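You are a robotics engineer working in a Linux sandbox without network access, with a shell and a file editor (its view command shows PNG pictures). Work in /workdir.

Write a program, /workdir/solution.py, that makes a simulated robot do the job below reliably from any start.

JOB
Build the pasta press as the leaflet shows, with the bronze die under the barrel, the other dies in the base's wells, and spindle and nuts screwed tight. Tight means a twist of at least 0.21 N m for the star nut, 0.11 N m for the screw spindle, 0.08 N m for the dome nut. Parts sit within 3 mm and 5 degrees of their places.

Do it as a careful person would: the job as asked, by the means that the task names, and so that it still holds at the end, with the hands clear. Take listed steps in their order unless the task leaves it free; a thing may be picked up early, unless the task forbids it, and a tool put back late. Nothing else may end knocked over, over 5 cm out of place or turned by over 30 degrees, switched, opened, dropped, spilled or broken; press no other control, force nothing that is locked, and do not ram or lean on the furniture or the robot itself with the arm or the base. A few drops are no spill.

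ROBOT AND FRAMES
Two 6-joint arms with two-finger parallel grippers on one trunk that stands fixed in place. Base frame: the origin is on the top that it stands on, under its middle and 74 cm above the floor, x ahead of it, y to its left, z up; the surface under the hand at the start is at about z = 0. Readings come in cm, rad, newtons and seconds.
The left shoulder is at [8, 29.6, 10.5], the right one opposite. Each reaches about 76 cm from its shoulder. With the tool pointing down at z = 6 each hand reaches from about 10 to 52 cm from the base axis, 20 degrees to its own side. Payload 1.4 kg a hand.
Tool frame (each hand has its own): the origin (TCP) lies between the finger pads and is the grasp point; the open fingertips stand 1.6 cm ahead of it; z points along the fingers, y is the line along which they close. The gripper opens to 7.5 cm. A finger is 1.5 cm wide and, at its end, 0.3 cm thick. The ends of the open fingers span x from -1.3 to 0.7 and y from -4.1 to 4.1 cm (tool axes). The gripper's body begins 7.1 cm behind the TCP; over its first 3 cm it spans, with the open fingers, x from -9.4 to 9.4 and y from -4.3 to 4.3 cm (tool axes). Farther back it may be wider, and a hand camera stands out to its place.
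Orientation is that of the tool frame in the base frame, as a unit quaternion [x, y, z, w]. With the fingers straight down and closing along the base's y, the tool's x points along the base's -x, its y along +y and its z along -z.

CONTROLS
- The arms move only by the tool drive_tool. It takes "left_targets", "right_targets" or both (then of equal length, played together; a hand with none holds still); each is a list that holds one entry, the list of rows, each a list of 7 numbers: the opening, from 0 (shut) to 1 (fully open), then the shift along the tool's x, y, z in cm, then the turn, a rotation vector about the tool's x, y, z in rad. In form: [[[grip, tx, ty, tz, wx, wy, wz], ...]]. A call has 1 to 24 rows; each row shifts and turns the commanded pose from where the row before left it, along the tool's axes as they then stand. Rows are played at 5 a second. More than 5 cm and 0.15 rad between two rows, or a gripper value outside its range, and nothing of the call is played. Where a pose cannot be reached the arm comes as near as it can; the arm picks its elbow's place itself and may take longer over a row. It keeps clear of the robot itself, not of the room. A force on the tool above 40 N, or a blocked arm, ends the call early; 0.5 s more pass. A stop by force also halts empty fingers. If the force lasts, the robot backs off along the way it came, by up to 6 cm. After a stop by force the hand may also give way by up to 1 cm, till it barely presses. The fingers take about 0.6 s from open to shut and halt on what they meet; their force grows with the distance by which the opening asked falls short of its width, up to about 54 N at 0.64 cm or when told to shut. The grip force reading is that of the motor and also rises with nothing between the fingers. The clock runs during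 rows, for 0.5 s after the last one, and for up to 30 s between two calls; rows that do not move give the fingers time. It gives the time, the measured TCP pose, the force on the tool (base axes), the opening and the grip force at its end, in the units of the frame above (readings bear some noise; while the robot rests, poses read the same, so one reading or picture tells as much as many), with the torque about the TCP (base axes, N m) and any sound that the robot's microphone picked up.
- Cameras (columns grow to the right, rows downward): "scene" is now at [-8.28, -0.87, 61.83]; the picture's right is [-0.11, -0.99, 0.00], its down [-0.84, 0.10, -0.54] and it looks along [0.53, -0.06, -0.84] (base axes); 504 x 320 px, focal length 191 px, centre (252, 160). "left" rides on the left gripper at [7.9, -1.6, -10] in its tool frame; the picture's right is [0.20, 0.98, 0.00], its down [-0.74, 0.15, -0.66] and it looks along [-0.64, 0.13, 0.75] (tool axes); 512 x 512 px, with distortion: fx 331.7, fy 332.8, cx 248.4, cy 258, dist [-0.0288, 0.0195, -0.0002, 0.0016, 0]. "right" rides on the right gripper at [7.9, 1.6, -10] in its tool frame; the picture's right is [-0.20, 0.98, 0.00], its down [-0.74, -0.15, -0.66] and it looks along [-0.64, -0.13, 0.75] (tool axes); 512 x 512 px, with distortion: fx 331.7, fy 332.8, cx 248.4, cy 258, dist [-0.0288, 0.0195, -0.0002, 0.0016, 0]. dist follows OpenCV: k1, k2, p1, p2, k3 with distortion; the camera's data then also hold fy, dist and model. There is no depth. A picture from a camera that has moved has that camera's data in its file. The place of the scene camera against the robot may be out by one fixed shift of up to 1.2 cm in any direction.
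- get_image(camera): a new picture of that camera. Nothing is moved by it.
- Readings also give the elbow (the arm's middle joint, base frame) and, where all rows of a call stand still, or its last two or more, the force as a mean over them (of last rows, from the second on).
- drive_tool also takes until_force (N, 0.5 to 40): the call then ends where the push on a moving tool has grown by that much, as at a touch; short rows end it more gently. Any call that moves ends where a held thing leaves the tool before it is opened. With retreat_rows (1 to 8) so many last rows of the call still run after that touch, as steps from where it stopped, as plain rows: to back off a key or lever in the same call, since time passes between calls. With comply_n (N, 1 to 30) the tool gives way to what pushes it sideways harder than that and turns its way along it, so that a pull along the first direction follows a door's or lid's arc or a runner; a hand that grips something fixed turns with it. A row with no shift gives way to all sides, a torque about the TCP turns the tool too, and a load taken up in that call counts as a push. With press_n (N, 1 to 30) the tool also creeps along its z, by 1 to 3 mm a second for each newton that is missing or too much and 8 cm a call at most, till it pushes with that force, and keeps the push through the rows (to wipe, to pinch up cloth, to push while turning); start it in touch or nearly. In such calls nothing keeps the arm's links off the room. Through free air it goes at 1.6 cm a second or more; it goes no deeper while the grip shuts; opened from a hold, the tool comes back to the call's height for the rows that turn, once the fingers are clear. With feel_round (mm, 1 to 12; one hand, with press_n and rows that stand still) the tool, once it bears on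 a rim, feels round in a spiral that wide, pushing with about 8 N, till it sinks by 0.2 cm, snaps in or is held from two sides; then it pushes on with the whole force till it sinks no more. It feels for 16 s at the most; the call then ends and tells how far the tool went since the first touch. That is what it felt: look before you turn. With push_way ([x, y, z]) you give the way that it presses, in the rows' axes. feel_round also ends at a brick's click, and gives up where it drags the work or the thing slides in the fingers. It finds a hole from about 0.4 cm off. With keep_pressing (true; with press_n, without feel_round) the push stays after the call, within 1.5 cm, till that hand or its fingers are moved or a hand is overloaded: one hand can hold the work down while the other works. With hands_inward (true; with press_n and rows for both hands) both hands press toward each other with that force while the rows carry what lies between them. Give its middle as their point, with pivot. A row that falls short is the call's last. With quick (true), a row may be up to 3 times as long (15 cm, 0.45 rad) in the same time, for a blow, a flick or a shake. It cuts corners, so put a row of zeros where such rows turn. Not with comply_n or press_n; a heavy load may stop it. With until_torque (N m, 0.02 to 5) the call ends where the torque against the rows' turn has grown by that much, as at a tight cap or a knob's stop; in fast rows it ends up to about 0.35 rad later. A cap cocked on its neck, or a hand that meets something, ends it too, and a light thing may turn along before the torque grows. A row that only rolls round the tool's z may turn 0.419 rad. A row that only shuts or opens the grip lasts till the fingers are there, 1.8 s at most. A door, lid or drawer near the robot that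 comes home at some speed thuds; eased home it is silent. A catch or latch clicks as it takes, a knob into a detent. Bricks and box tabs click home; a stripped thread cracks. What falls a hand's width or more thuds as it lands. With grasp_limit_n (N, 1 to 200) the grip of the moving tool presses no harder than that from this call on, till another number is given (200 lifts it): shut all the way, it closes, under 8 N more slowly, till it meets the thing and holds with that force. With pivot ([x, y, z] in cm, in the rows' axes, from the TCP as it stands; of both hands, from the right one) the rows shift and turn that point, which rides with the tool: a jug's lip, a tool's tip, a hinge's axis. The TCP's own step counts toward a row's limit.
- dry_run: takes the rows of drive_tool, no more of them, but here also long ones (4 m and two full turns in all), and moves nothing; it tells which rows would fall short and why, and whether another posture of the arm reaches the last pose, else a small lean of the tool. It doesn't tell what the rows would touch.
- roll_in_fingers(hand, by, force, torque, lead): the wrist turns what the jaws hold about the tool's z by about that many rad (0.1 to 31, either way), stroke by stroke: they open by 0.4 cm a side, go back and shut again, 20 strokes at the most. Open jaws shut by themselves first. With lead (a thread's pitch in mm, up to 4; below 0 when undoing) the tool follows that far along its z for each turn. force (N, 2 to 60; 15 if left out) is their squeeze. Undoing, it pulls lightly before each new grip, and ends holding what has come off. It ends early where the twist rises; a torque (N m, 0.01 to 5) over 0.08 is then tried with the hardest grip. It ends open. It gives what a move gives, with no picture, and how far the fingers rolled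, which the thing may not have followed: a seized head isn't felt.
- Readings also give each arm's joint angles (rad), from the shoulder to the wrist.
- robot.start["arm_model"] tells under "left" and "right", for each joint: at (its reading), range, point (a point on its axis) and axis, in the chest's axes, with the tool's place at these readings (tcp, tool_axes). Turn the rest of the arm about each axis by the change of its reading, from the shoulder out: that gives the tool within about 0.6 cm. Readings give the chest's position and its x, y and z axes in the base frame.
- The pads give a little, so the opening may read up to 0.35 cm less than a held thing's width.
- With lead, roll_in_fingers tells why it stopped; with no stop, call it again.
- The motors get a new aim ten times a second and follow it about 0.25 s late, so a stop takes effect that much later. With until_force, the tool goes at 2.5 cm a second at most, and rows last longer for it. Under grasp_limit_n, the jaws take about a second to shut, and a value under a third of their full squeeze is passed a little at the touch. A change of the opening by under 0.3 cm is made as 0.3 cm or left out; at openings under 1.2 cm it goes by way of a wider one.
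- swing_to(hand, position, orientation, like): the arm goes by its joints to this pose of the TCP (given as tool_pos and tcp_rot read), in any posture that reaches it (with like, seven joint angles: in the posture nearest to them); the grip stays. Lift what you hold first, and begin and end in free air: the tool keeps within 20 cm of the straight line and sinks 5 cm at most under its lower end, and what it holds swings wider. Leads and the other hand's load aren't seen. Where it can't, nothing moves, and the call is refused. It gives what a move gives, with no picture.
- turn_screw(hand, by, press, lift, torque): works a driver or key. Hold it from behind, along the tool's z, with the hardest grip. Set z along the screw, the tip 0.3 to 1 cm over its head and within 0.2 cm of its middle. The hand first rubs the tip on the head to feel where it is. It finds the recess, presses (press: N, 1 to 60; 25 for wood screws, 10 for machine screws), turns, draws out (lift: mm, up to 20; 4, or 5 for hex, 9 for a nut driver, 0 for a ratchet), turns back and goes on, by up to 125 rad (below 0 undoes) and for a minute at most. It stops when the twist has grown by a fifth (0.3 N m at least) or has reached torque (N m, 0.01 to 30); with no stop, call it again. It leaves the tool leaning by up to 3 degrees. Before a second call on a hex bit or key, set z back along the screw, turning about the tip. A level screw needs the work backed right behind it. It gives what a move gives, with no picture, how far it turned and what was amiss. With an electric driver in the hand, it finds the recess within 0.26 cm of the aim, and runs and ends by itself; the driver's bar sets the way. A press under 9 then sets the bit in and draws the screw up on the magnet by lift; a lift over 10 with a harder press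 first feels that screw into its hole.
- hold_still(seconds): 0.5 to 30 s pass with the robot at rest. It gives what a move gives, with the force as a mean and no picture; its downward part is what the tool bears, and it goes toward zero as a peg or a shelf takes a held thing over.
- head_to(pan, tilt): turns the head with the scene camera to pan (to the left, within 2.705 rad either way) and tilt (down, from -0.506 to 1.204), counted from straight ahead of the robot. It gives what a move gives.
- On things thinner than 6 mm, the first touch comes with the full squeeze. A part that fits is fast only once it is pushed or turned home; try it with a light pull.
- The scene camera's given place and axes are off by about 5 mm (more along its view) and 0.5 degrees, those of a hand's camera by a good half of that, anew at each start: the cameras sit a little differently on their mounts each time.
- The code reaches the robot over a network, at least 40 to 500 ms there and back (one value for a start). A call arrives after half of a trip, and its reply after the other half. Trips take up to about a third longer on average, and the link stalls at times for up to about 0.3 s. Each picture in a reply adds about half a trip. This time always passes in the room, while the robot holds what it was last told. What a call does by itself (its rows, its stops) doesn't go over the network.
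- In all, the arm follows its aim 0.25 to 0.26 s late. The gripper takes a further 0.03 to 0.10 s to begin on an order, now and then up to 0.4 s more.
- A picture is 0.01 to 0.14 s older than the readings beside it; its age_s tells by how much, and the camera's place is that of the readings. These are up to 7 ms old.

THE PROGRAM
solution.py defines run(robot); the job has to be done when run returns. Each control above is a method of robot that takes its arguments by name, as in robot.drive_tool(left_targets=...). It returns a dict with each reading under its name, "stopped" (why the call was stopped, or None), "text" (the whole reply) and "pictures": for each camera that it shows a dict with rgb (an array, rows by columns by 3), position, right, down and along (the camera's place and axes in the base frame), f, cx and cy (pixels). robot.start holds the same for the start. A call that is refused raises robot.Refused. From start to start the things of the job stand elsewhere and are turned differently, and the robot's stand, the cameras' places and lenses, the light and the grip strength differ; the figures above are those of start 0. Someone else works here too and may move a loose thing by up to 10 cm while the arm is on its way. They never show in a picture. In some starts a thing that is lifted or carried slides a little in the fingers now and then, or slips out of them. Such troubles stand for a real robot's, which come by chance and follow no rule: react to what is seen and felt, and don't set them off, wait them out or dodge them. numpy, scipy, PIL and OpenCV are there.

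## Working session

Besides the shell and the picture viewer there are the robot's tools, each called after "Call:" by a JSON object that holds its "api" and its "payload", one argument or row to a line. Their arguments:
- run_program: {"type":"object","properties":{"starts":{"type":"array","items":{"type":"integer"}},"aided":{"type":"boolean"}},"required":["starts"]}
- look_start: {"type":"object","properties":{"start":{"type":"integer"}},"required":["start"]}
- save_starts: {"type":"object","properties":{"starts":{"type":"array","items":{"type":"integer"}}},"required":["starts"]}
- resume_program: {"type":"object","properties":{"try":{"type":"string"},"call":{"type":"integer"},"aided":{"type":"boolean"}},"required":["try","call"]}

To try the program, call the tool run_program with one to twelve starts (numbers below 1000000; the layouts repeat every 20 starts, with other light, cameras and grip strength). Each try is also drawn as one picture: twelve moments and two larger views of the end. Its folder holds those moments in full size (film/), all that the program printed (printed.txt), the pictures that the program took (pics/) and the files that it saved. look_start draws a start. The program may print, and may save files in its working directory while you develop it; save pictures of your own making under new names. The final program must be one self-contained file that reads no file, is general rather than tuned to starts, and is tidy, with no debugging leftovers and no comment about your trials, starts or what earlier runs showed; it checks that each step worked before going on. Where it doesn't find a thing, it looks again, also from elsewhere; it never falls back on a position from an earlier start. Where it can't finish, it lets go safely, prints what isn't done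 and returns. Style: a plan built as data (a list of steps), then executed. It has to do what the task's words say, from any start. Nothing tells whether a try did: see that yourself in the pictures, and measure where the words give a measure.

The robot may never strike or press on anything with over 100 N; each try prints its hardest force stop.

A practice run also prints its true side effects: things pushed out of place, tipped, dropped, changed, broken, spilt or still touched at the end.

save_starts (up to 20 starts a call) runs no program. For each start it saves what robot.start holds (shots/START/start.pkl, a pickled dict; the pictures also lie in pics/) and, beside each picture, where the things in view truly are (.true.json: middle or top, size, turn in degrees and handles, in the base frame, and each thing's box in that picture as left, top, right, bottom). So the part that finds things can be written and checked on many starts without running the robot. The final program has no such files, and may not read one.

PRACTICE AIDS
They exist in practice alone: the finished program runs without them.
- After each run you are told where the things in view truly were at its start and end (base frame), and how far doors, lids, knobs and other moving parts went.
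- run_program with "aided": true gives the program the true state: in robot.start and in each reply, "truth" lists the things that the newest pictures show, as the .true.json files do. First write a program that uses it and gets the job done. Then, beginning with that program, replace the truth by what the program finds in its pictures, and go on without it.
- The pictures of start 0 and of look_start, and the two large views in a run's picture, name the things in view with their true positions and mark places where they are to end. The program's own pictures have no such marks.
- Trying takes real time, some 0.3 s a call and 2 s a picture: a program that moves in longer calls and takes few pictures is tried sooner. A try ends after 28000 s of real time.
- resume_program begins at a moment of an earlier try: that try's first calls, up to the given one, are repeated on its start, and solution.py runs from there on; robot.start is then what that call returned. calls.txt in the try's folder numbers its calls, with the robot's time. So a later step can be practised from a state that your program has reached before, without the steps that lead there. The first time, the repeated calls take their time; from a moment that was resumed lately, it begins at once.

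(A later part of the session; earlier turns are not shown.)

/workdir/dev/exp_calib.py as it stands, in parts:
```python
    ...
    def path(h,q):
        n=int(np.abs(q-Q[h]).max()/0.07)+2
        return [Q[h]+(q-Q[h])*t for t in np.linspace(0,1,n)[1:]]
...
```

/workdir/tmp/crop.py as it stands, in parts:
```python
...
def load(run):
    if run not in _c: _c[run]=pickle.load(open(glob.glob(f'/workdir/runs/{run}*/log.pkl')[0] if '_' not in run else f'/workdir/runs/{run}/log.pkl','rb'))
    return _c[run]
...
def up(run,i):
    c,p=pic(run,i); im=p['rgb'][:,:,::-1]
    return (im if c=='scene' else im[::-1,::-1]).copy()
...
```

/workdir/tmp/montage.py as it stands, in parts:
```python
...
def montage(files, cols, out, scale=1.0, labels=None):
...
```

```bash
cd /workdir && cat src/50_arm.py
```

```text
# ---------------------------------------------------------------- an arm

SIDES = {'left': -1, 'right': 1}
JOINT_LOW = np.array([-2.583, -1.536, 0.035, -1.536, 0.035, -2.059])
JOINT_HIGH = np.array([3.019, 2.059, 3.054, 1.536, 3.107, 2.059])
UPPER_ARM, FOREARM, WRIST, HAND = 26.4, np.array([24.5, 0, 6]), 7.4, np.array([4.4, 0, 16.63])
FULL_WIDTH = 7.5

LAG = np.array([8, 11, 17, 16, 13, 10]) * 1e-3        # by which friction holds a joint behind its command
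BACKLASH = np.array([2.8, 0.8, 0.3, 0.2, 1.5, 0.8]) * 1e-3  # by which a link trails its motor
SAG = np.array([0, 5, 6, 2, 0, 0]) * 1e-3
OFFSET_SPREAD = np.array([12, 10, 10, 25, 30, 25]) * 1e-3
DRIFT_SPREAD = np.full(6, 4e-3)                       # the part of the offsets that changes with posture


def cut_block(near, far):
    return np.array([[[[x, y, z] for x in (front, back)] for y in (0, thick)] for z, front, back, thick in (near, far)])


# Cuts through a finger: z along the tool, x of its front and back, and its thickness.
FINGER_CUTS = ((1.55, 0.68, -0.7, 0.3), (-1.5, 0.85, -2.8, 0.65), (-4.4, 0.87, -4.9, 1.9),
               (-5.8, 0.9, -9.0, 2.6), (-7.1, 0.9, -9.4, 2.6))
FINGER_BLOCKS = [cut_block(a, b) for a, b in zip(FINGER_CUTS, FINGER_CUTS[1:])]
RAIL_BLOCK = cut_block((-5.9, 0.9, -9.2, 8.6), (-9.3, 0.5, -9.2, 8.6)) - [0, 4.3, 0]
FINGER_PLANES = [np.unique(ConvexHull(b.reshape(-1, 3)).equations.round(6), axis=0) for b in FINGER_BLOCKS]
RAIL_PLANES = np.unique(ConvexHull(RAIL_BLOCK.reshape(-1, 3)).equations.round(6), axis=0)
FINGER_POINTS = np.concatenate([lattice(b, step) for b, step in zip(FINGER_BLOCKS, (0.8, 1.2, 1.5, 1.5))])
RAIL_POINTS = lattice(RAIL_BLOCK, 1.3)
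# The right hand's motor, camera stalk and camera, as balls (x, y, z, radius); the left hand mirrors it.
HAND_BALLS = np.array([[-4.4, 0, z, 3.0] for z in (-10, -12, -14, -16.5)] + [[-8.5, 0, -11, 1.8]]
                      + [[x, 0.12 * (x + 4.4), -11.5, 0.9] for x in np.arange(-1, 8, 1.2)] + [[8.7, 1.7, -10.9, 1.8]])
# Balls that hold the open fingers and their rail, to keep the two hands apart.
COARSE_BALLS = np.array([[x, y, -6.5, 3.6] for x in (-1.8, -6.5) for y in (-3.4, 3.4)]
                        + [[x, s * 4.2, z, r] for s in BOTH for x, z, r in ((-1.5, -2.5, 2.4), (-0.3, 0.3, 1.5))])
# The edges of the open fingers that the hand's own camera sees, for the near and the far finger.
FINGER_EDGES = {1: ((0.28, 0.67, 2.1), (-0.76, -2.58, -4.16)), -1: ((0.29, 0.6, 2.03), (-0.56, -2.86, -5.21))}


def chain(side, q):
    """The tool's pose, and a point on and the direction of each joint's axis."""
    turn = rz(side * q[0])
    foot = np.array([6, -30 * side, 10.5])
    shoulder = foot + 2 * turn[:, 0]
    elbow = shoulder + UPPER_ARM * (turn @ ry(q[1]))[:, 2]
    wrist = elbow + turn @ ry(q[1] + q[2] - np.pi / 2) @ FOREARM
    link = turn @ ry(q[1] + q[2] + q[3] - np.pi)
    heel = wrist - WRIST * link[:, 2]
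    R = link @ rx(-side * (q[4] - np.pi / 2)) @ rz(-side * q[5]) @ DOWN
    axes = np.array([[0, 0, side], turn[:, 1], turn[:, 1], turn[:, 1], -side * link[:, 0], side * R[:, 2]])
    return pose(R, heel + R @ HAND), np.array([foot, shoulder, elbow, wrist, heel, heel]), axes


def joints_for(side, T):
    """The joint angles that give a tool pose, or None if it lies too far away."""
    x, y, z = T[:3, 3] - T[:3, :3] @ HAND - [6, -30 * side, 10.5]
    turn = np.arctan2(y, x)
    M = rz(-turn) @ T[:3, :3] @ DOWN
    pitch = np.arctan2(M[0, 2], M[2, 2])
    r, z = np.hypot(x, y) - 2 + WRIST * np.sin(pitch), z + WRIST * np.cos(pitch)
    forearm = norm(FOREARM)
    cosine = (r * r + z * z - UPPER_ARM ** 2 - forearm ** 2) / (2 * UPPER_ARM * forearm)
    if abs(cosine) > 1:
        return None
    bend = np.arccos(cosine)
    shoulder = np.arctan2(r, z) - np.arctan2(forearm * np.sin(bend), UPPER_ARM + forearm * cosine)
    elbow = bend + np.arctan2(FOREARM[2], FOREARM[0])
    return np.array([side * turn, shoulder, elbow, pitch + np.pi - shoulder - elbow,
                     side * np.arcsin(np.clip(M[1, 2], -1, 1)) + np.pi / 2, -side * np.arctan2(M[1, 0], M[1, 1])])


def leeway(q):
    """How far the joints are from their limits."""
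    return -1.0 if q is None else min((q - JOINT_LOW).min(), (JOINT_HIGH - q).min())


def behind(planes, points, eye, grow):
    """Which points a convex block hides from an eye."""
    depth = -(points @ planes[:, :3].T + planes[:, 3] - grow)
    rate = (eye - points) @ planes[:, :3].T + 1e-12
    enter = np.where(rate < 0, depth / rate, 0).max(1)
    return np.maximum(enter, 0) < np.where(rate > 0, depth / rate, 1).min(1)


class Arm:
    """An arm: its state as read, its true pose as believed, and its moves."""

    def __init__(self, robot, belief, name):
        self.robot, self.belief, self.name, self.side = robot, belief, name, SIDES[name]
        self.foot = shift(6, -30 * self.side, 10.5)
        self.mount = Frame(belief, None, self.foot @ pose(ry(-0.01), (0, 0, -0.25)), [0.5, 0.3, 0.25, 0.006, 0.008, 0.003])
        self.offsets, self.drift = Offsets(belief, OFFSET_SPREAD), Offsets(belief, DRIFT_SPREAD)
        self.command = self.read_pose(robot.start)
        self.q = joints_for(self.side, self.command)
        self.goal = self.q.copy()
        self.heading = np.zeros(6)  # -1 to 1: the way that each joint moved last
        self.trim = np.zeros(6)     # added to the commands
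        self.width, self.grip, self.load = robot.start[name + '_grip_width'], 1.0, None
        self.lens = inv(self.command) @ camera_pose(robot.start['pictures'][name])
        self.camera = Frame(belief, self, self.lens, [0.3, 0.3, 0.3, 0.005, 0.005, 0.005])

    # The model.

    def read_pose(self, reply):
        return pose(Rotation.from_quat(reply[self.name + '_tcp_rot']).as_matrix(), reply[self.name + '_tool_pos'])

    def note_pose(self, T):
        q = joints_for(self.side, T)
        keep = np.exp(-norm(q - self.q) / 0.8)
        self.drift.values = keep * self.drift.values
        self.belief.loosen(self.drift.slot, DRIFT_SPREAD * np.sqrt(1 - keep ** 2), keep)
        self.q = q

    def note(self, reply):
        self.note_pose(self.read_pose(reply))
        self.width = reply[self.name + '_grip_width']

    @property
    def error(self):
        return self.offsets.values + self.drift.values + SAG - BACKLASH * self.heading

    def chain(self, q):
        T, points, axes = chain(self.side, q + self.error)
        move = self.mount.relative @ inv(self.foot)
        return move @ T, apply(move, points), axes @ move[:3, :3].T

    @property
    def pose(self):
        return self.chain(self.q)[0]

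    def jacobian(self, point):
        _, points, axes = self.chain(self.q)
        J = self.mount.jacobian(point)
        J[:, self.offsets.slot] = J[:, self.drift.slot] = np.hstack([np.cross(axes, point - points), axes]).T
        return J

    def solve(self, T):
        """The joint readings at which the tool truly has this pose, or None."""
        q = joints_for(self.side, self.foot @ inv(self.mount.relative) @ T)
        q = None if q is None else q - self.error
        return q if leeway(q) > 0.02 else None

    def finger_edges(self):
        lines = []
        for near, (thickness, back) in FINGER_EDGES.items():
            def at(x, y, z):
                return x, (y + self.width / 2) * near * self.side, z
            outer = [at(x, y, z) for x, y, z in zip((0.65, 0.85, 0.85), thickness, (1.46, -1.48, -4.9))]
            inner = [at(0.65, 0, 1.46)] + [at(x, 0, z) for x, z in zip(back, (1.46, -1.48, -4.9))]
            path = outer[::-1] + inner
            lines += [Solid('line', *p, *q) for p, q in zip(path, path[1:])]
        return lines

    def link_balls(self, q):
        """The tool's pose, and balls for the upper arm, the forearm, the wrist and the hand's motor and camera."""
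        T, points, axes = self.chain(q)
        out = -self.side * axes[4]
        runs = ((points[1], points[2], 8, 4.0), (points[2], points[3], 9, 4.2), (points[3], points[4], 3, 3.6),
                (points[4] + 5 * out, points[4] + 7 * out, 2, 3.4))
        balls = [np.column_stack([np.linspace(a, b, n), np.full(n, r)]) for a, b, n, r in runs]
        hand = np.column_stack([apply(T, HAND_BALLS[:, :3] * [1, self.side, 1]), HAND_BALLS[:, 3]])
        return T, np.concatenate(balls + [hand])

    def coarse_balls(self, q, held=()):
        T, balls = self.link_balls(q)
        extra = np.concatenate([COARSE_BALLS] + [np.column_stack([p[::5], np.full(len(p[::5]), 0.8)]) for p in held])
        return np.concatenate([balls, np.column_stack([apply(T, extra[:, :3]), extra[:, 3]])])

    def hides(self, points, eye, q=None, width=None, grow=0.08):
        """Which points the arm hides from an eye."""
        T, balls = self.link_balls(self.q if q is None else q)
        local, seen_from = apply(inv(T), points), apply(inv(T), eye)
        hidden = behind(RAIL_PLANES, local, seen_from, 2 * grow)
        half = [0, (self.width if width is None else width) / 2, 0]
        for s in BOTH:
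            for planes in FINGER_PLANES:
                hidden |= behind(planes, local * [1, s, 1] - half, seen_from * [1, s, 1] - half, grow)
        if norm(seen_from - self.lens[:3, 3]) > 3:
            way, to_balls = points - eye, balls[:, :3] - eye
            part = np.clip(way @ to_balls.T / (way ** 2).sum(1)[:, None], 0, 1)
            hidden |= (norm(part[..., None] * way[:, None] - to_balls) < balls[:, 3]).any(1)
        return hidden

    # The moves.

    def drive(self, commands, **options):
        """Plays joint commands as rows, 24 to a call."""
        rows, at = [], joints_for(self.side, self.command)
        for q in commands:
            q = np.clip(q, JOINT_LOW + 0.002, JOINT_HIGH - 0.002)
            step = twist(inv(chain(self.side, at)[0]) @ chain(self.side, q)[0])
            pieces = int(max(norm(step[:3]) / 4.6, norm(step[3:]) / 0.14)) + 1
            for k in range(1, pieces + 1):
                T = chain(self.side, at + (q - at) * k / pieces)[0]
                rows.append([float(self.grip)] + twist(inv(self.command) @ T).tolist())
                self.command = T
            at = q
        for first in range(0, len(rows), 24):
            reply = self.robot.drive_tool(**{self.name + '_targets': [rows[first:first + 24]]}, **options)
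            self.note(reply)
            if reply['stopped'] or any('out of reach' in key for key in reply):
                self.command, self.goal = self.read_pose(reply), self.q.copy()
                self.heading, self.trim = np.zeros(6), np.zeros(6)
                raise Trouble(f"the {self.name} arm stopped: {reply['stopped'] or 'out of reach'}")
        return reply

    def follow(self, path, **options):
        """Moves through joint readings, one a row, each command leading by what friction holds back."""
        commands = []
        for q in path:
            self.heading = np.clip(self.heading + (q - self.goal) / 0.001, -1, 1)
            commands.append(q + self.heading * LAG + self.trim)
            self.goal = q
        return self.drive(commands, **options)

    def set_width(self, width, **options):
        self.grip = float(np.clip(width / FULL_WIDTH, 0, 1))
        return self.follow([self.goal] * 2, **options)

    def glide(self, waypoints, speed=3.0, **options):
        """Moves along straight lines in joint space, easing in and out, at speed cm a row at most."""
        corners = np.array([self.goal] + list(waypoints))
        change = np.diff(corners, axis=0)
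        reach = norm(np.diff([self.chain(q)[0][:3, 3] for q in corners], axis=0))
        marks = np.concatenate([[0], np.cumsum(np.maximum(reach, 28 * norm(change)) + 1e-6)])
        count = int(1.3 * marks[-1] / speed) + 3
        time = np.linspace(0, 1, count + 1)[1:]
        along = marks[-1] * (0.6 * (3 * time ** 2 - 2 * time ** 3) + 0.4 * time)
        path = np.column_stack([np.interp(along, marks, corners[:, j]) for j in range(6)])
        return self.follow(list(path) + [path[-1]], **options)

    def line(self, T, step=1.0):
        """Joint readings along the straight line from the goal to a tool pose."""
        start = self.chain(self.goal)[0]
        move = twist(inv(start) @ T)
        count = int(max(norm(move[:3]), 20 * norm(move[3:])) / step) + 1
        path = [self.solve(start @ pose(Rotation.from_rotvec(move[3:] * t).as_matrix(), move[:3] * t))
                for t in np.linspace(0, 1, count + 1)[1:]]
        if any(q is None for q in path):
            raise Trouble(f'the {self.name} arm cannot reach that far')
        return path

    def slide(self, T, step=1.0, **options):
        """Moves the tool along a straight line, step cm a row."""
        path = self.line(T, step)
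        return self.follow(path + path[-1:], **options)

    def approach(self, T, way=(0, 0, -1), tolerance=0.06, tries=3):
        """Comes to a pose with every joint moving as it must to go on along way.

        Friction then holds each joint back alike each time, so that what is missed can be trimmed away.
        """
        onward = self.solve(shift(*(0.5 * np.array(way))) @ T)
        q = self.solve(T)
        if q is None or onward is None:
            raise Trouble(f'the {self.name} arm cannot reach that far')
        back = (onward - q) * 1.2 + np.where(onward >= q, 0.6, -0.6) * LAG
        for _ in range(tries):
            self.follow([q - back * share for share in (1, 1, 1, 0.7, 0.45, 0.25, 0.1, 0, 0)])
            self.trim = np.clip(self.trim + q - self.q, -2 * LAG, 2 * LAG)
            miss = twist(inv(self.chain(q)[0]) @ self.pose)
            if norm(miss[:3]) < tolerance and norm(miss[3:]) < 0.012:
                break
```

View /workdir/start0/pics/000_scene.png

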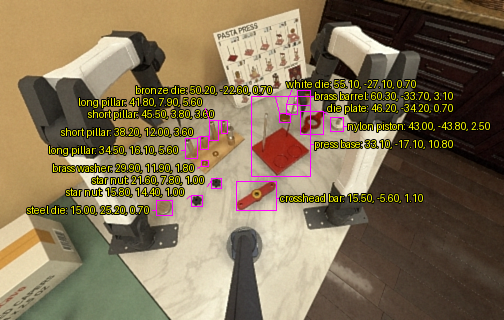

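```bash
cd /workdir && cat dev/harness.py dev/shapes1.py dev/shapes2.py tmp/crop.py tmp/montage.py; cat solution.py; ls runs/008_start1 runs/008_start1/pics | head -30; cat shots/1/pics/000_scene.true.json | head -c 3000
```

```text
import pickle, time
class Logged:
    """records every call, for offline analysis"""
    def __init__(s, robot):
        s._r = robot; s.log = [('start', {}, robot.start, None, 0)]; s.start = robot.start; s.Refused = robot.Refused; s.tag = None; s.t0 = time.time()
    def __getattr__(s, n):
        f = getattr(s._r, n)
        def call(**k):
            t = time.time(); r = f(**k); s.log.append((n, k, r, s.tag, time.time() - t)); return r
        return call
    def save(s):
        pickle.dump(s.log, open('log.pkl', 'wb')); print('real time', round(time.time() - s.t0), 'calls', len(s.log) - 1, 'began', time.strftime('%X', time.gmtime(s.t0)))
from body import *
def C(x,y,r,z0,z1,b=0): return ('cyl',x,y,r,b,z0,z1)
PAR={}
def part(**x):
    def deco(f): PAR[f.__name__]=(f,x); return f
    return deco
@part(t=1.5,xf=-7.7,xb=7.7,hy=8.5,rx_=3.25,ry_=6.25,wx=-4.3,wy=3.65,ro=2.95,ri=2.5,wz=0.4,rr=0.4,top=21.6,z0=0.0)
def press(t,xf,xb,hy,rx_,ry_,wx,wy,ro,ri,wz,rr,top,z0):
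    return [('box',(xf+xb)/2,0,(xb-xf)/2,hy,z0,t)]+[C(rx_,s*ry_,rr,t,top) for s in(-1,1)]+[('torus',wx,s*wy,ro,ri,t,t+wz) for s in (-1,1)]
@part(xf=-9.5,xb=2.5,yl=11.2,yr=-11.2,t=0.8,sr=1.6,sz=3.8,bx=1.6,by=0.45,bz=1.6,bc=-6.2,z0=0.0)
def rack(xf,xb,yl,yr,t,sr,sz,bx,by,bz,bc,z0):
    return [('box',(xf+xb)/2,(yl+yr)/2,(xb-xf)/2,(yl-yr)/2,z0,t),C(-6.5,-5.5,sr,t,sz)]+[('box',bc,y,bx,by,t,bz) for y in (8.25,2.75)]
@part(r=1.0,b=0.48,z0=0.0,z1=5.5)
def short(r,b,z0,z1): return [C(0,0,r,z0,z1,b)]
@part(r=1.0,b=0.48,z0=0.0,z1=9.5)
def long(r,b,z0,z1): return [C(0,0,r,z0,z1,b)]
@part(r=1.2,b=0.48,z0=0.0,z1=0.4)
def washer(r,b,z0,z1): return [C(0,0,r,z0,z1,b)]
@part(r=2.4,z0=0.0,z1=1.4)
def bronze(r,z0,z1): return [C(0,0,r,z0,z1)]
@part(r=2.4,z0=0.0,z1=1.4)
def white(r,z0,z1): return [C(0,0,r,z0,z1)]
@part(r=2.4,z0=0.0,z1=1.4)
def steel(r,z0,z1): return [C(0,0,r,z0,z1)]
@part(r=2.85,b=2.5,z0=0.0,z1=6.2)
def barrel(r,b,z0,z1): return [C(0,0,r,z0,z1,b)]
@part(r=2.4,z0=0.0,z1=1.5,s=0.95,z2=5.0)
def piston(r,z0,z1,s,z2): return [C(0,0,r,z0,z1),C(0,0,s,z1,z2)]
@part(ro=4.5,ri=3.5,h=1.0,hub=1.2,z1=2.4,b=0.5)
def wheel(ro,ri,h,hub,z1,b): return [('torus',0,0,ro,ri,0,h),C(0,0,hub,0,z1,b)]
@part(r=1.27,z1=1.0,d=1.15,z2=2.0)
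def dome(r,z1,d,z2): return [C(0,0,r,0,z1),('dome',0,0,d,0,z1,z2)]
@part(ro=3.55,cb=2.5,b=2.05,zc=0.7,z1=1.4,w=1.5,e=6.2,hr=0.48,z0=0.0)
def plate(ro,cb,b,zc,z1,w,e,hr,z0):
    return [C(0,0,ro,z0,zc,b),C(0,0,ro,zc,z1,cb)]+[x for s in(-1,1) for x in (('box',0,s*(e+3)/2,w,(e-3)/2,z0,z1),C(0,s*e,w,z0,z1),('hole',0,s*e,hr,0,z0,z1))]
@part(ro=1.95,br=1.5,b=0.7,z1=1.6,z2=2.1,w=1.5,e=6.2,hr=0.48,z0=0.0)
def cross(ro,br,b,z1,z2,w,e,hr,z0):
    return [C(0,0,ro,z0,z1),C(0,0,br,z1,z2,b),('box',0,0,w,e,z0,z1)]+[x for s in(-1,1) for x in (C(0,s*e,w,z0,z1),('hole',0,s*e,hr,0,z0,z1))]
@part(rt=0.65,z1=5.2,rc=1.6,z2=8.2,rs=0.45,z3=10.6,rp=0.35,z4=11.9)
def spindle(rt,z1,rc,z2,rs,z3,rp,z4): return [C(0,0,rt,0,z1),C(0,0,rc,z1,z2),C(0,0,rs,z2,z3),C(0,0,rp,z3,z4)]
@part(rc=1.3,lr=0.5,ld=1.15,z1=0.8,z2=2.0,rb=0.9,b=0.42)
def star(rc,lr,ld,z1,z2,rb,b): return [C(0,0,rb,0,z1),C(0,0,rc,z1,z2,b)]+[C(ld*np.sin(k*np.pi/3),ld*np.cos(k*np.pi/3),lr,z1,z2) for k in range(6)]
KIND={'press base':'press','short pillar':'short','long pillar':'long','brass washer':'washer','die plate':'plate','crosshead bar':'cross','bronze die':'bronze','white die':'white','steel die':'steel','brass barrel':'barrel','nylon piston':'piston','hand wheel':'wheel','star nut':'star','screw spindle':'spindle','dome nut':'dome'}
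def scene_of(truth):
    out=[(KIND[t['name']],pose(rz(np.radians(t['yaw']+90)),[*t['centre'][:2],t['foot_top_z'][0]])) for t in truth if t['name'] in KIND]
    pil=[T for k,T in out if k in('short','long')]
    if len(pil)==4:
        p=np.array([T[:2,3] for T in pil]); d=np.linalg.svd(p-p.mean(0))[2][0]; d*=np.sign(d@pil[0][:2,1])
        out.append(('rack',pose(rz(np.arctan2(-d[0],d[1])),[*p.mean(0),0])))
    return out
def all_truth(L):
    seen={}
    for l in L:
        for t in l[2].get('truth',[]): seen[(t['name'],tuple(t['centre']))]=t
    return list(seen.values())
from shapes1 import *
SH=dict(press=[('box',0,0,7.7,8.45,0.1,1.6)]+[C(3,s*6.2,.4,1.6,21.6) for s in(-1,1)]+[('torus',-4.5,s*3.6,2.88,2.54,1.6,1.88) for s in(-1,1)],
 rack=rack(-9.2,2.2,10.75,-10.75,.8,1.5,3.8,1.75,.5,1.6,-6.2,0.05),short=short(1,.44,0,5.5),long=long(1,.44,0,9.5),washer=washer(1.17,.46,0,.4),
 bronze=bronze(2.38,0,1.3),white=white(2.38,0,1.3),steel=steel(2.38,0,1.3),barrel=barrel(2.82,2.5,0,6.2),piston=piston(2.38,0,1.9,.85,5),
 wheel=wheel(4.5,3.48,.95,1.2,2.4,.5),dome=dome(1.26,1.1,1.15,2.05),plate=plate(3.56,2.47,2,.85,1.4,1.5,6.2,.46,0),cross=cross(1.97,1.48,.76,1.6,2.1,1.5,6.2,.46,0),
 spindle=spindle(.6,5.55,1.6,8.4,.48,10.65,.3,11.9),star=star(1.33,.53,1.13,.66,2,.92,.43))
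import sys,glob,pickle; sys.path.insert(0,'/workdir/tmp')
from montage import *
_c={}
def load(run):
    if run not in _c: _c[run]=pickle.load(open(glob.glob(f'/workdir/runs/{run}*/log.pkl')[0] if '_' not in run else f'/workdir/runs/{run}/log.pkl','rb'))
    return _c[run]
def pic(run,i):
    return list(load(run)[i][2]['pictures'].items())[0]
def up(run,i):
    c,p=pic(run,i); im=p['rgb'][:,:,::-1]
    return (im if c=='scene' else im[::-1,::-1]).copy()
def crop(run,i,x,y,w,size=400):
    im=up(run,i); im=cv2.copyMakeBorder(im,w,w,w,w,cv2.BORDER_CONSTANT)
    return cv2.resize(im[y+w-w//2:y+w+w//2,x+w-w//2:x+w+w//2],(size,size),interpolation=cv2.INTER_CUBIC)
import sys, cv2, numpy as np
def montage(files, cols, out, scale=1.0, labels=None):
    ims=[cv2.imread(f) if isinstance(f,str) else f for f in files]
    ims=[cv2.resize(i,None,fx=scale,fy=scale,interpolation=cv2.INTER_CUBIC if scale>1 else cv2.INTER_AREA) for i in ims]
    h=max(i.shape[0] for i in ims); w=max(i.shape[1] for i in ims)
    rows=(len(ims)+cols-1)//cols
    M=np.zeros((rows*h,cols*w,3),np.uint8)
    for k,i in enumerate(ims):
        r,c=divmod(k,cols); M[r*h:r*h+i.shape[0],c*w:c*w+i.shape[1]]=i
        lab=labels[k] if labels else str(k)
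        cv2.putText(M,lab,(c*w+4,r*h+16),cv2.FONT_HERSHEY_SIMPLEX,0.5,(0,255,255),1)
    cv2.imwrite(out,M)
import sys; sys.path.insert(0,'/workdir/dev')
from shapes0 import *
from harness import Logged
import pickle
def run(robot):
    robot=Logged(robot); D=[]
    try: go(robot,D)
    finally: robot.save(); pickle.dump(D,open('d.pkl','wb'))
LAG=np.array([8,11,17,15,14,10])*1e-3
def go(robot,D):
    rng=np.random.default_rng(1)
    C={h:readT(robot.start,h) for h in SIDE}
    def send(tag,Qs):
        k={}
        for h in SIDE:
            Ts=[fk(h,q) for q in Qs[h]]; k[h+'_targets']=[rows(C[h],Ts,[1]*len(Ts))]; C[h]=Ts[-1]
        r=robot.drive_tool(**k); D.append((tag,r['t'],{h:(Qs[h][-1],readq(r,h),readT(r,h)) for h in SIDE})); return r
    def goto(T):
        Qs={h:np.linspace(ik(h,C[h]),ik(h,T[h]),16)[1:] for h in SIDE}; send('go',Qs)
    P={h:C[h][:3,3] for h in SIDE}; az={h:np.degrees(np.arctan2(P[h][1]+30*SIDE[h],P[h][0]-6)) for h in SIDE}
    goto({h:tool(P[h]+[0,0,3],az[h],5) for h in SIDE}); goto({h:tool(P[h]+[0,0,9],az[h],25) for h in SIDE})
    goto({'left':tool([32,30,24],-10,45),'right':tool([34,-20,24],30,45)})
    Q={h:ik(h,C[h]) for h in SIDE}
    def rel(tag,ds): return send(tag,{h:[Q[h]+d for d in ds] for h in SIDE})
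    
    for k in range(4): rel('hold',[np.zeros(6)]*10)
    for name,amps in [('d1',[1.3,-1.3,1.3,-1.3,1.2,-1.1,1,-.8,0]),('d2',[1.3,1.3,-1.3,-1.3,1.25,1.25,-1.15,-1.15,1,1,-.85,-.85,.7,.7,0]),('d3',[1.5,1.5,0,-1.5,-1.5,0,1.2,1.2,0,-1.2,-1.2,0,.9,.9,0,-.9,-.9,0]),('up',[-1.5,-2.5,-2.5,-2,-1.5,-1,-.5,0,0,0])]:
        for k in range(7):
            c=rng.normal(0,0.012,6); rel(name,[c]*2+[c+a*LAG for a in amps]); rel(name+'h',[c])
runs/008_start1:
calls.txt
film
film.png
log.pkl
pics
printed.txt
solution.py

runs/008_start1/pics:
000_left.json
000_left.png
000_right.json
000_right.png
000_scene.json
000_scene.png
005_left.json
005_left.png
010_right.json
010_right.png
011_scene.json
011_scene.png
013_left.json
013_left.png
016_left.json
016_left.png
018_left.json
018_left.png
021_left.json
021_left.png
{"time_s": 0.0, "things": [{"name": "press base", "centre": [31.0, 10.1, 10.8], "size": [17.0, 15.5, 21.6], "yaw": -87.0, "tilt": 0, "foot_top_z": [0.0, 21.6], "box": [198, 98, 264, 189]}, {"name": "short pillar", "centre": [42.7, 36.8, 3.6], "size": [2.0, 2.0, 5.5], "yaw": -77.0, "tilt": 0, "foot_top_z": [0.8, 6.3], "box": [146, 108, 158, 125]}, {"name": "long pillar", "centre": [41.5, 42.2, 5.6], "size": [2.0, 2.0, 9.5], "yaw": -77.0, "tilt": 0, "foot_top_z": [0.8, 10.3], "box": [123, 99, 141, 126]}, {"name": "brass washer", "centre": [35.5, 40.8, 1.8], "size": [2.4, 2.4, 0.4], "yaw": -77.0, "tilt": 0, "foot_top_z": [1.6, 2.0], "box": [129, 134, 138, 140]}, {"name": "short pillar", "centre": [45.2, 26.1, 3.6], "size": [2.0, 2.0, 5.5], "yaw": -77.0, "tilt": 0, "foot_top_z": [0.8, 6.3], "box": [184, 105, 194, 122]}, {"name": "long pillar", "centre": [43.9, 31.4, 5.6], "size": [2.0, 2.0, 9.5], "yaw": -77.0, "tilt": 0, "foot_top_z": [0.8, 10.3], "box": [162, 96, 171, 117]},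 {"name": "brass washer", "centre": [36.7, 35.4, 1.8], "size": [2.4, 2.4, 0.4], "yaw": -77.0, "tilt": 0, "foot_top_z": [1.6, 2.0], "box": [148, 132, 156, 139]}, {"name": "die plate", "centre": [17.4, -11.3, 0.7], "size": [15.4, 7.1, 1.4], "yaw": -121.0, "tilt": 0, "foot_top_z": [0.0, 1.4], "box": [282, 196, 338, 239]}, {"name": "crosshead bar", "centre": [13.4, 16.6, 1.1], "size": [15.4, 3.9, 2.1], "yaw": -91.0, "tilt": 0, "foot_top_z": [0.0, 2.1], "box": [164, 208, 226, 229]}, {"name": "bronze die", "centre": [34.0, -4.5, 0.7], "size": [4.8, 4.8, 1.4], "yaw": -110.0, "tilt": 0, "foot_top_z": [0.0, 1.4], "box": [276, 152, 293, 168]}, {"name": "white die", "centre": [34.0, -12.7, 0.7], "size": [4.8, 4.8, 1.4], "yaw": -85.0, "tilt": 0, "foot_top_z": [0.0, 1.4], "box": [304, 155, 322, 171]}, {"name": "brass barrel", "centre": [36.3, -20.2, 3.1], "size": [5.7, 5.7, 6.2], "yaw": -91.0, "tilt": 0, "foot_top_z": [0.0, 6.2], "box": [329, 140, 356, 169]}, {"name": "nylon piston", "centre": [27.4, -25.3, 2.5], "size": [4.8, 4.8, 5.0], "yaw": -108.0, "tilt": 0, "foot_top_z": [0.0, 5.0], "box": [351, 177, 371, 197]}, {"name": "hand wheel", "centre": [33.0, -35.9, 1.2], "size": [9.0, 9.0, 2.4], "yaw": -86.0, "tilt": 0, "foot_top_z": [0.0, 2.4], "box": [380, 161, 413, 190]}, {"name": "star nut", "centre": [18.8, 32.4, 1.0], "size": [3.3, 2.9, 2.0], "yaw": -78.0, "tilt": 0, "foot_top_z": [0.0, 2.0], "box": [133, 184, 148, 197]}, {"name": "screw spindle", "centre": [38.2, 27.4, 6.8], "size": [3.2, 3.2, 11.9], "yaw": -77.0, "tilt": 0, "foot_top_z": [0.8, 12.7], "box": [168, 107, 182, 132]}]}
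```

```bash
cd /workdir && cat > tmp/t.py <<'E'
import sys; sys.path.insert(0,'tmp')
from crop import *
L=load('005_start1')
ids=[i for i,l in enumerate(L) if l[0]=='get_image']
print([(i,L[i][1],L[i][3]) for i in ids])
montage([up('005_start1',i) for i in ids[:12]],4,'tmp/m0.png',0.8,[str(i) for i in ids[:12]])
E
python3 tmp/t.py; cat runs/005_start1/printed.txt | tail -40
```

```text
[(3, {'camera': 'left'}, None), (5, {'camera': 'left'}, None), (8, {'camera': 'left'}, None), (10, {'camera': 'left'}, None), (13, {'camera': 'left'}, None), (16, {'camera': 'left'}, None), (18, {'camera': 'left'}, None), (20, {'camera': 'left'}, None), (22, {'camera': 'left'}, None), (25, {'camera': 'left'}, None), (29, {'camera': 'right'}, None), (31, {'camera': 'right'}, None), (34, {'camera': 'right'}, None), (37, {'camera': 'right'}, None), (39, {'camera': 'right'}, None), (41, {'camera': 'right'}, None), (43, {'camera': 'right'}, None), (46, {'camera': 'left'}, None), (48, {'camera': 'left'}, None), (50, {'camera': 'scene'}, None)]
refused (19, 32.4, 5) it found no way there; nothing moved
refused (25, -25.3, 7.5) it found no way there; nothing moved
real time 94 calls 51 began 08:42:54
```

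View /workdir/tmp/m0.png

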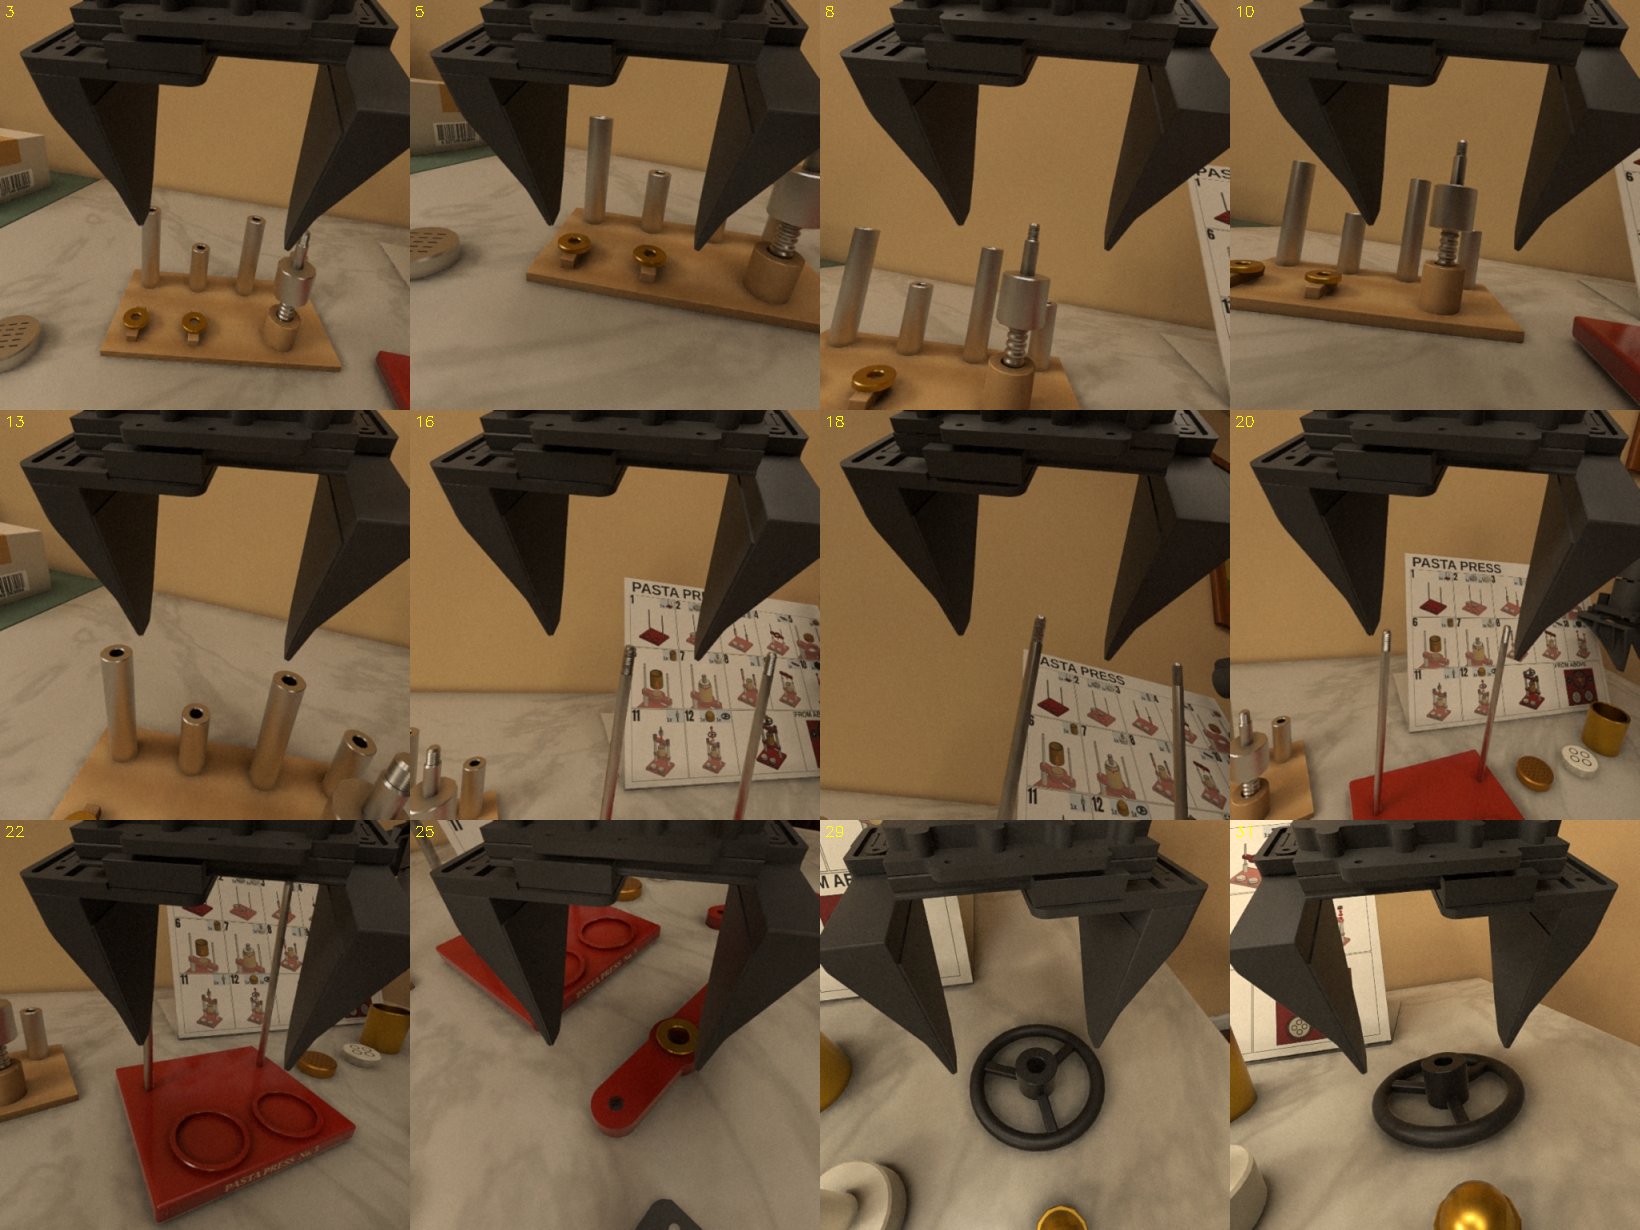

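```bash
cd /workdir && head -12 runs/010_start21/calls.txt; cat runs/010_start21/printed.txt | tail -5; python3 - <<'E'
import pickle,sys
sys.path.insert(0,'dev')
L=pickle.load(open('runs/008_start1/log.pkl','rb'))
print(L[0][2].keys())
for l in L[1:4]:
    print(l[0],l[2].keys()); print(l[2]['text'][:1500])
import json,numpy as np
for s in range(20):
    d=json.load(open(f'shots/{s}/pics/000_scene.true.json'))['things']
    b=[t for t in d if t['name']=='press base'][0]
    print(s,b['centre'][:2],b['yaw']+90,len(d),sorted(set(t['name'] for t in d)-{'press base','short pillar','long pillar','brass washer','die plate','crosshead bar','bronze die','white die','steel die','brass barrel','nylon piston','hand wheel','star nut','screw spindle','dome nut'}))
E
```

```text
1 3.6 s drive_tool
2 7.1 s drive_tool
3 10.7 s drive_tool
4 13.3 s drive_tool
5 15.8 s drive_tool
6 18.4 s drive_tool
7 20.9 s drive_tool
8 23.7 s drive_tool
9 24.5 s drive_tool
10 27.2 s drive_tool
11 28.0 s drive_tool
12 30.7 s drive_tool
real time 202 calls 63 began 09:20:21
dict_keys(['stopped', 'text', 't', 'left_tool_pos', 'left_tcp_rot', 'left_force', 'left_wrist_torque', 'left_grip_width', 'left_grip_force', 'left_joint angles', 'left_elbow', 'right_tool_pos', 'right_tcp_rot', 'right_force', 'right_wrist_torque', 'right_grip_width', 'right_grip_force', 'right_joint angles', 'right_elbow', 'chest position', 'chest axes', 'head pan, tilt', 'truth', 'pictures', 'arm_model'])
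drive_tool dict_keys(['stopped', 'text', 't', 'left_tool_pos', 'left_tcp_rot', 'left_force', 'left_mean force', 'left_wrist_torque', 'left_grip_width', 'left_grip_force', 'left_joint angles', 'left_elbow', 'right_tool_pos', 'right_tcp_rot', 'right_force', 'right_mean force', 'right_wrist_torque', 'right_grip_width', 'right_grip_force', 'right_joint angles', 'right_elbow', "left joints allow a turn about the tool's z of", 'chest position', 'chest axes', 'head pan, tilt', 'truth', 'pictures'])
t: 1.5
left_tool_pos: [39.84, 29.26, 13.73]
left_tcp_rot: [0.002, 0.999, -0.004, 0.031]
left_force: [-0.6, -0.3, -3.7]
left_mean force: [0.04, 0.05, -3.24]
left_wrist_torque: [-0.03, -0.06, 0.04]
left_grip_width: 7.49
left_grip_force: 0.0
left_joint angles: [0.016, 0.375, 0.0, 1.318, 1.386, 1.564, 0.012]
left_elbow: [17.69, 29.8, 35.09]
right_tool_pos: [39.85, -29.38, 12.44]
right_tcp_rot: [0.002, 1.0, 0.007, -0.005]
right_force: [0.3, 0.1, -0.2]
right_mean force: [0.27, 0.13, 0.08]
right_wrist_torque: [-0.01, -0.01, -0.01]
right_grip_width: 7.49
right_grip_force: 0.0
right_joint angles: [0.01, 0.443, 0.0, 1.285, 1.424, 1.557, 0.012]
right_elbow: [19.31, -29.9, 34.31]
left joints allow a turn about the tool's z of: [2.094, -2.094]
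chest position: [0.01, 0.01, 10.5]
chest axes: [[1.0, 0.0, 0.0], [0.0, 1.0, 0.0], [0.0, 0.0, 1.0]]
head pan, tilt: [0.12, 0.981]
drive_tool dict_keys(['stopped', 'text', 't', 'left_tool_pos', 'left_tcp_rot', 'left_force', 'left_mean force', 'left_wrist_torque', 'left_grip_width', 'left_grip_force', 'left_joint angles', 'left_elbow', 'right_tool_pos', 'right_tcp_rot', 'right_force', 'right_mean force', 'right_wrist_torque', 'right_grip_width', 'right_grip_force', 'right_joint angles', 'right_elbow', "left joints allow a turn about the tool's z of", 'chest position', 'chest axes', 'head pan, tilt', 'truth', 'pictures'])
t: 3.7
left_tool_pos: [39.73, 29.32, 20.63]
left_tcp_rot: [0.005, 0.979, -0.005, 0.205]
left_force: [3.0, -0.1, 2.6]
left_mean force: [3.88, -0.28, 3.21]
left_wrist_torque: [-0.07, 0.1, 0.03]
left_grip_width: 7.49
left_grip_force: 0.0
left_joint angles: [0.016, 0.079, 0.0, 1.428, 1.222, 1.566, 0.007]
left_elbow: [10.1, 29.9, 36.81]
right_tool_pos: [39.85, -29.38, 12.44]
right_tcp_rot: [0.002, 1.0, 0.007, -0.005]
right_force: [-0.7, -0.2, 0.5]
right_mean force: [-0.3, 0.26, -0.02]
right_wrist_torque: [-0.02, 0.04, 0.02]
right_grip_width: 7.49
right_grip_force: 0.0
right_joint angles: [0.01, 0.443, 0.0, 1.285, 1.424, 1.557, 0.012]
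right_elbow: [19.31, -29.9, 34.31]
left joints allow a turn about the tool's z of: [2.094, -2.094]
chest position: [0.01, 0.01, 10.5]
chest axes: [[1.0, 0.0, 0.0], [0.0, 1.0, 0.0], [0.0, 0.0, 1.0]]
head pan, tilt: [0.12, 0.981]
drive_tool dict_keys(['stopped', 'text', 't', 'left_tool_pos', 'left_tcp_rot', 'left_force', 'left_mean force', 'left_wrist_torque', 'left_grip_width', 'left_grip_force', 'left_joint angles', 'left_elbow', 'right_tool_pos', 'right_tcp_rot', 'right_force', 'right_mean force', 'right_wrist_torque', 'right_grip_width', 'right_grip_force', 'right_joint angles', 'right_elbow', "left joints allow a turn about the tool's z of", 'chest position', 'chest axes', 'head pan, tilt', 'truth', 'pictures'])
t: 7.1
left_tool_pos: [22.39, 42.45, 26.65]
left_tcp_rot: [-0.246, 0.903, 0.095, 0.338]
left_force: [2.0, -1.1, 4.1]
left_mean force: [1.9, -0.16, 3.16]
left_wrist_torque: [0.07, -0.05, 0.1]
left_grip_width: 7.49
left_grip_force: 0.2
left_joint angles: [-0.712, -0.564, 0.0, 1.744, 1.253, 1.456, -0.14]
left_elbow: [-3.2, 22.11, 32.79]
right_tool_pos: [39.85, -29.38, 12.44]
right_tcp_rot: [0.002, 1.0, 0.007, -0.005]
right_force: [0.7, -0.1, -0.2]
right_mean force: [0.3, -0.14, 0.31]
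right_wrist_torque: [-0.01, 0.0, -0.05]
right_grip_width: 7.49
right_grip_force: 0.0
right_joint angles: [0.009, 0.443, 0.0, 1.285, 1.424, 1.557, 0.012]
right_elbow: [19.31, -29.9, 34.31]
left joints allow a turn about the tool's z of: [2.094, -2.443]
chest position: [0.01, 0.01, 10.5]
chest axes: [[1.0, 0.0, 0.0], [0.0, 1.0, 0.0], [0.0, 0.0, 1.0]]
head pan, tilt: [0.12, 0.981]
0 [33.1, -17.1] 31.0 16 []
1 [31.0, 10.1] 3.0 16 []
2 [27.5, 7.8] -2.0 16 []
3 [27.6, 7.8] 1.0 16 []
4 [30.0, 9.5] 8.0 16 []
5 [26.2, 7.6] 0.0 16 []
6 [33.9, 10.4] 8.0 16 []
7 [29.5, 14.4] 15.0 16 []
8 [28.5, 14.8] -7.0 16 []
9 [23.9, 14.0] -10.0 16 []
10 [34.7, 10.6] -3.0 16 []
11 [34.2, -14.4] 48.0 16 []
12 [27.3, 9.0] -6.0 16 []
13 [31.3, 9.1] 1.0 16 []
14 [29.8, 10.0] 1.0 16 []
15 [31.9, 9.0] -10.0 16 []
16 [33.6, 8.8] -6.0 16 []
17 [29.2, 8.9] 10.0 16 []
18 [29.1, 10.5] 8.0 16 []
19 [34.6, 8.0] 0.0 16 []
```

```bash
cd /workdir && cat > tmp/t.py <<'E'
import sys; sys.path.insert(0,'tmp')
from montage import *
montage([f'shots/{s}/pics/000_scene.png' for s in range(20)],4,'tmp/m0.png',1.0)
E
python3 tmp/t.py
```

```text
(no output)
```

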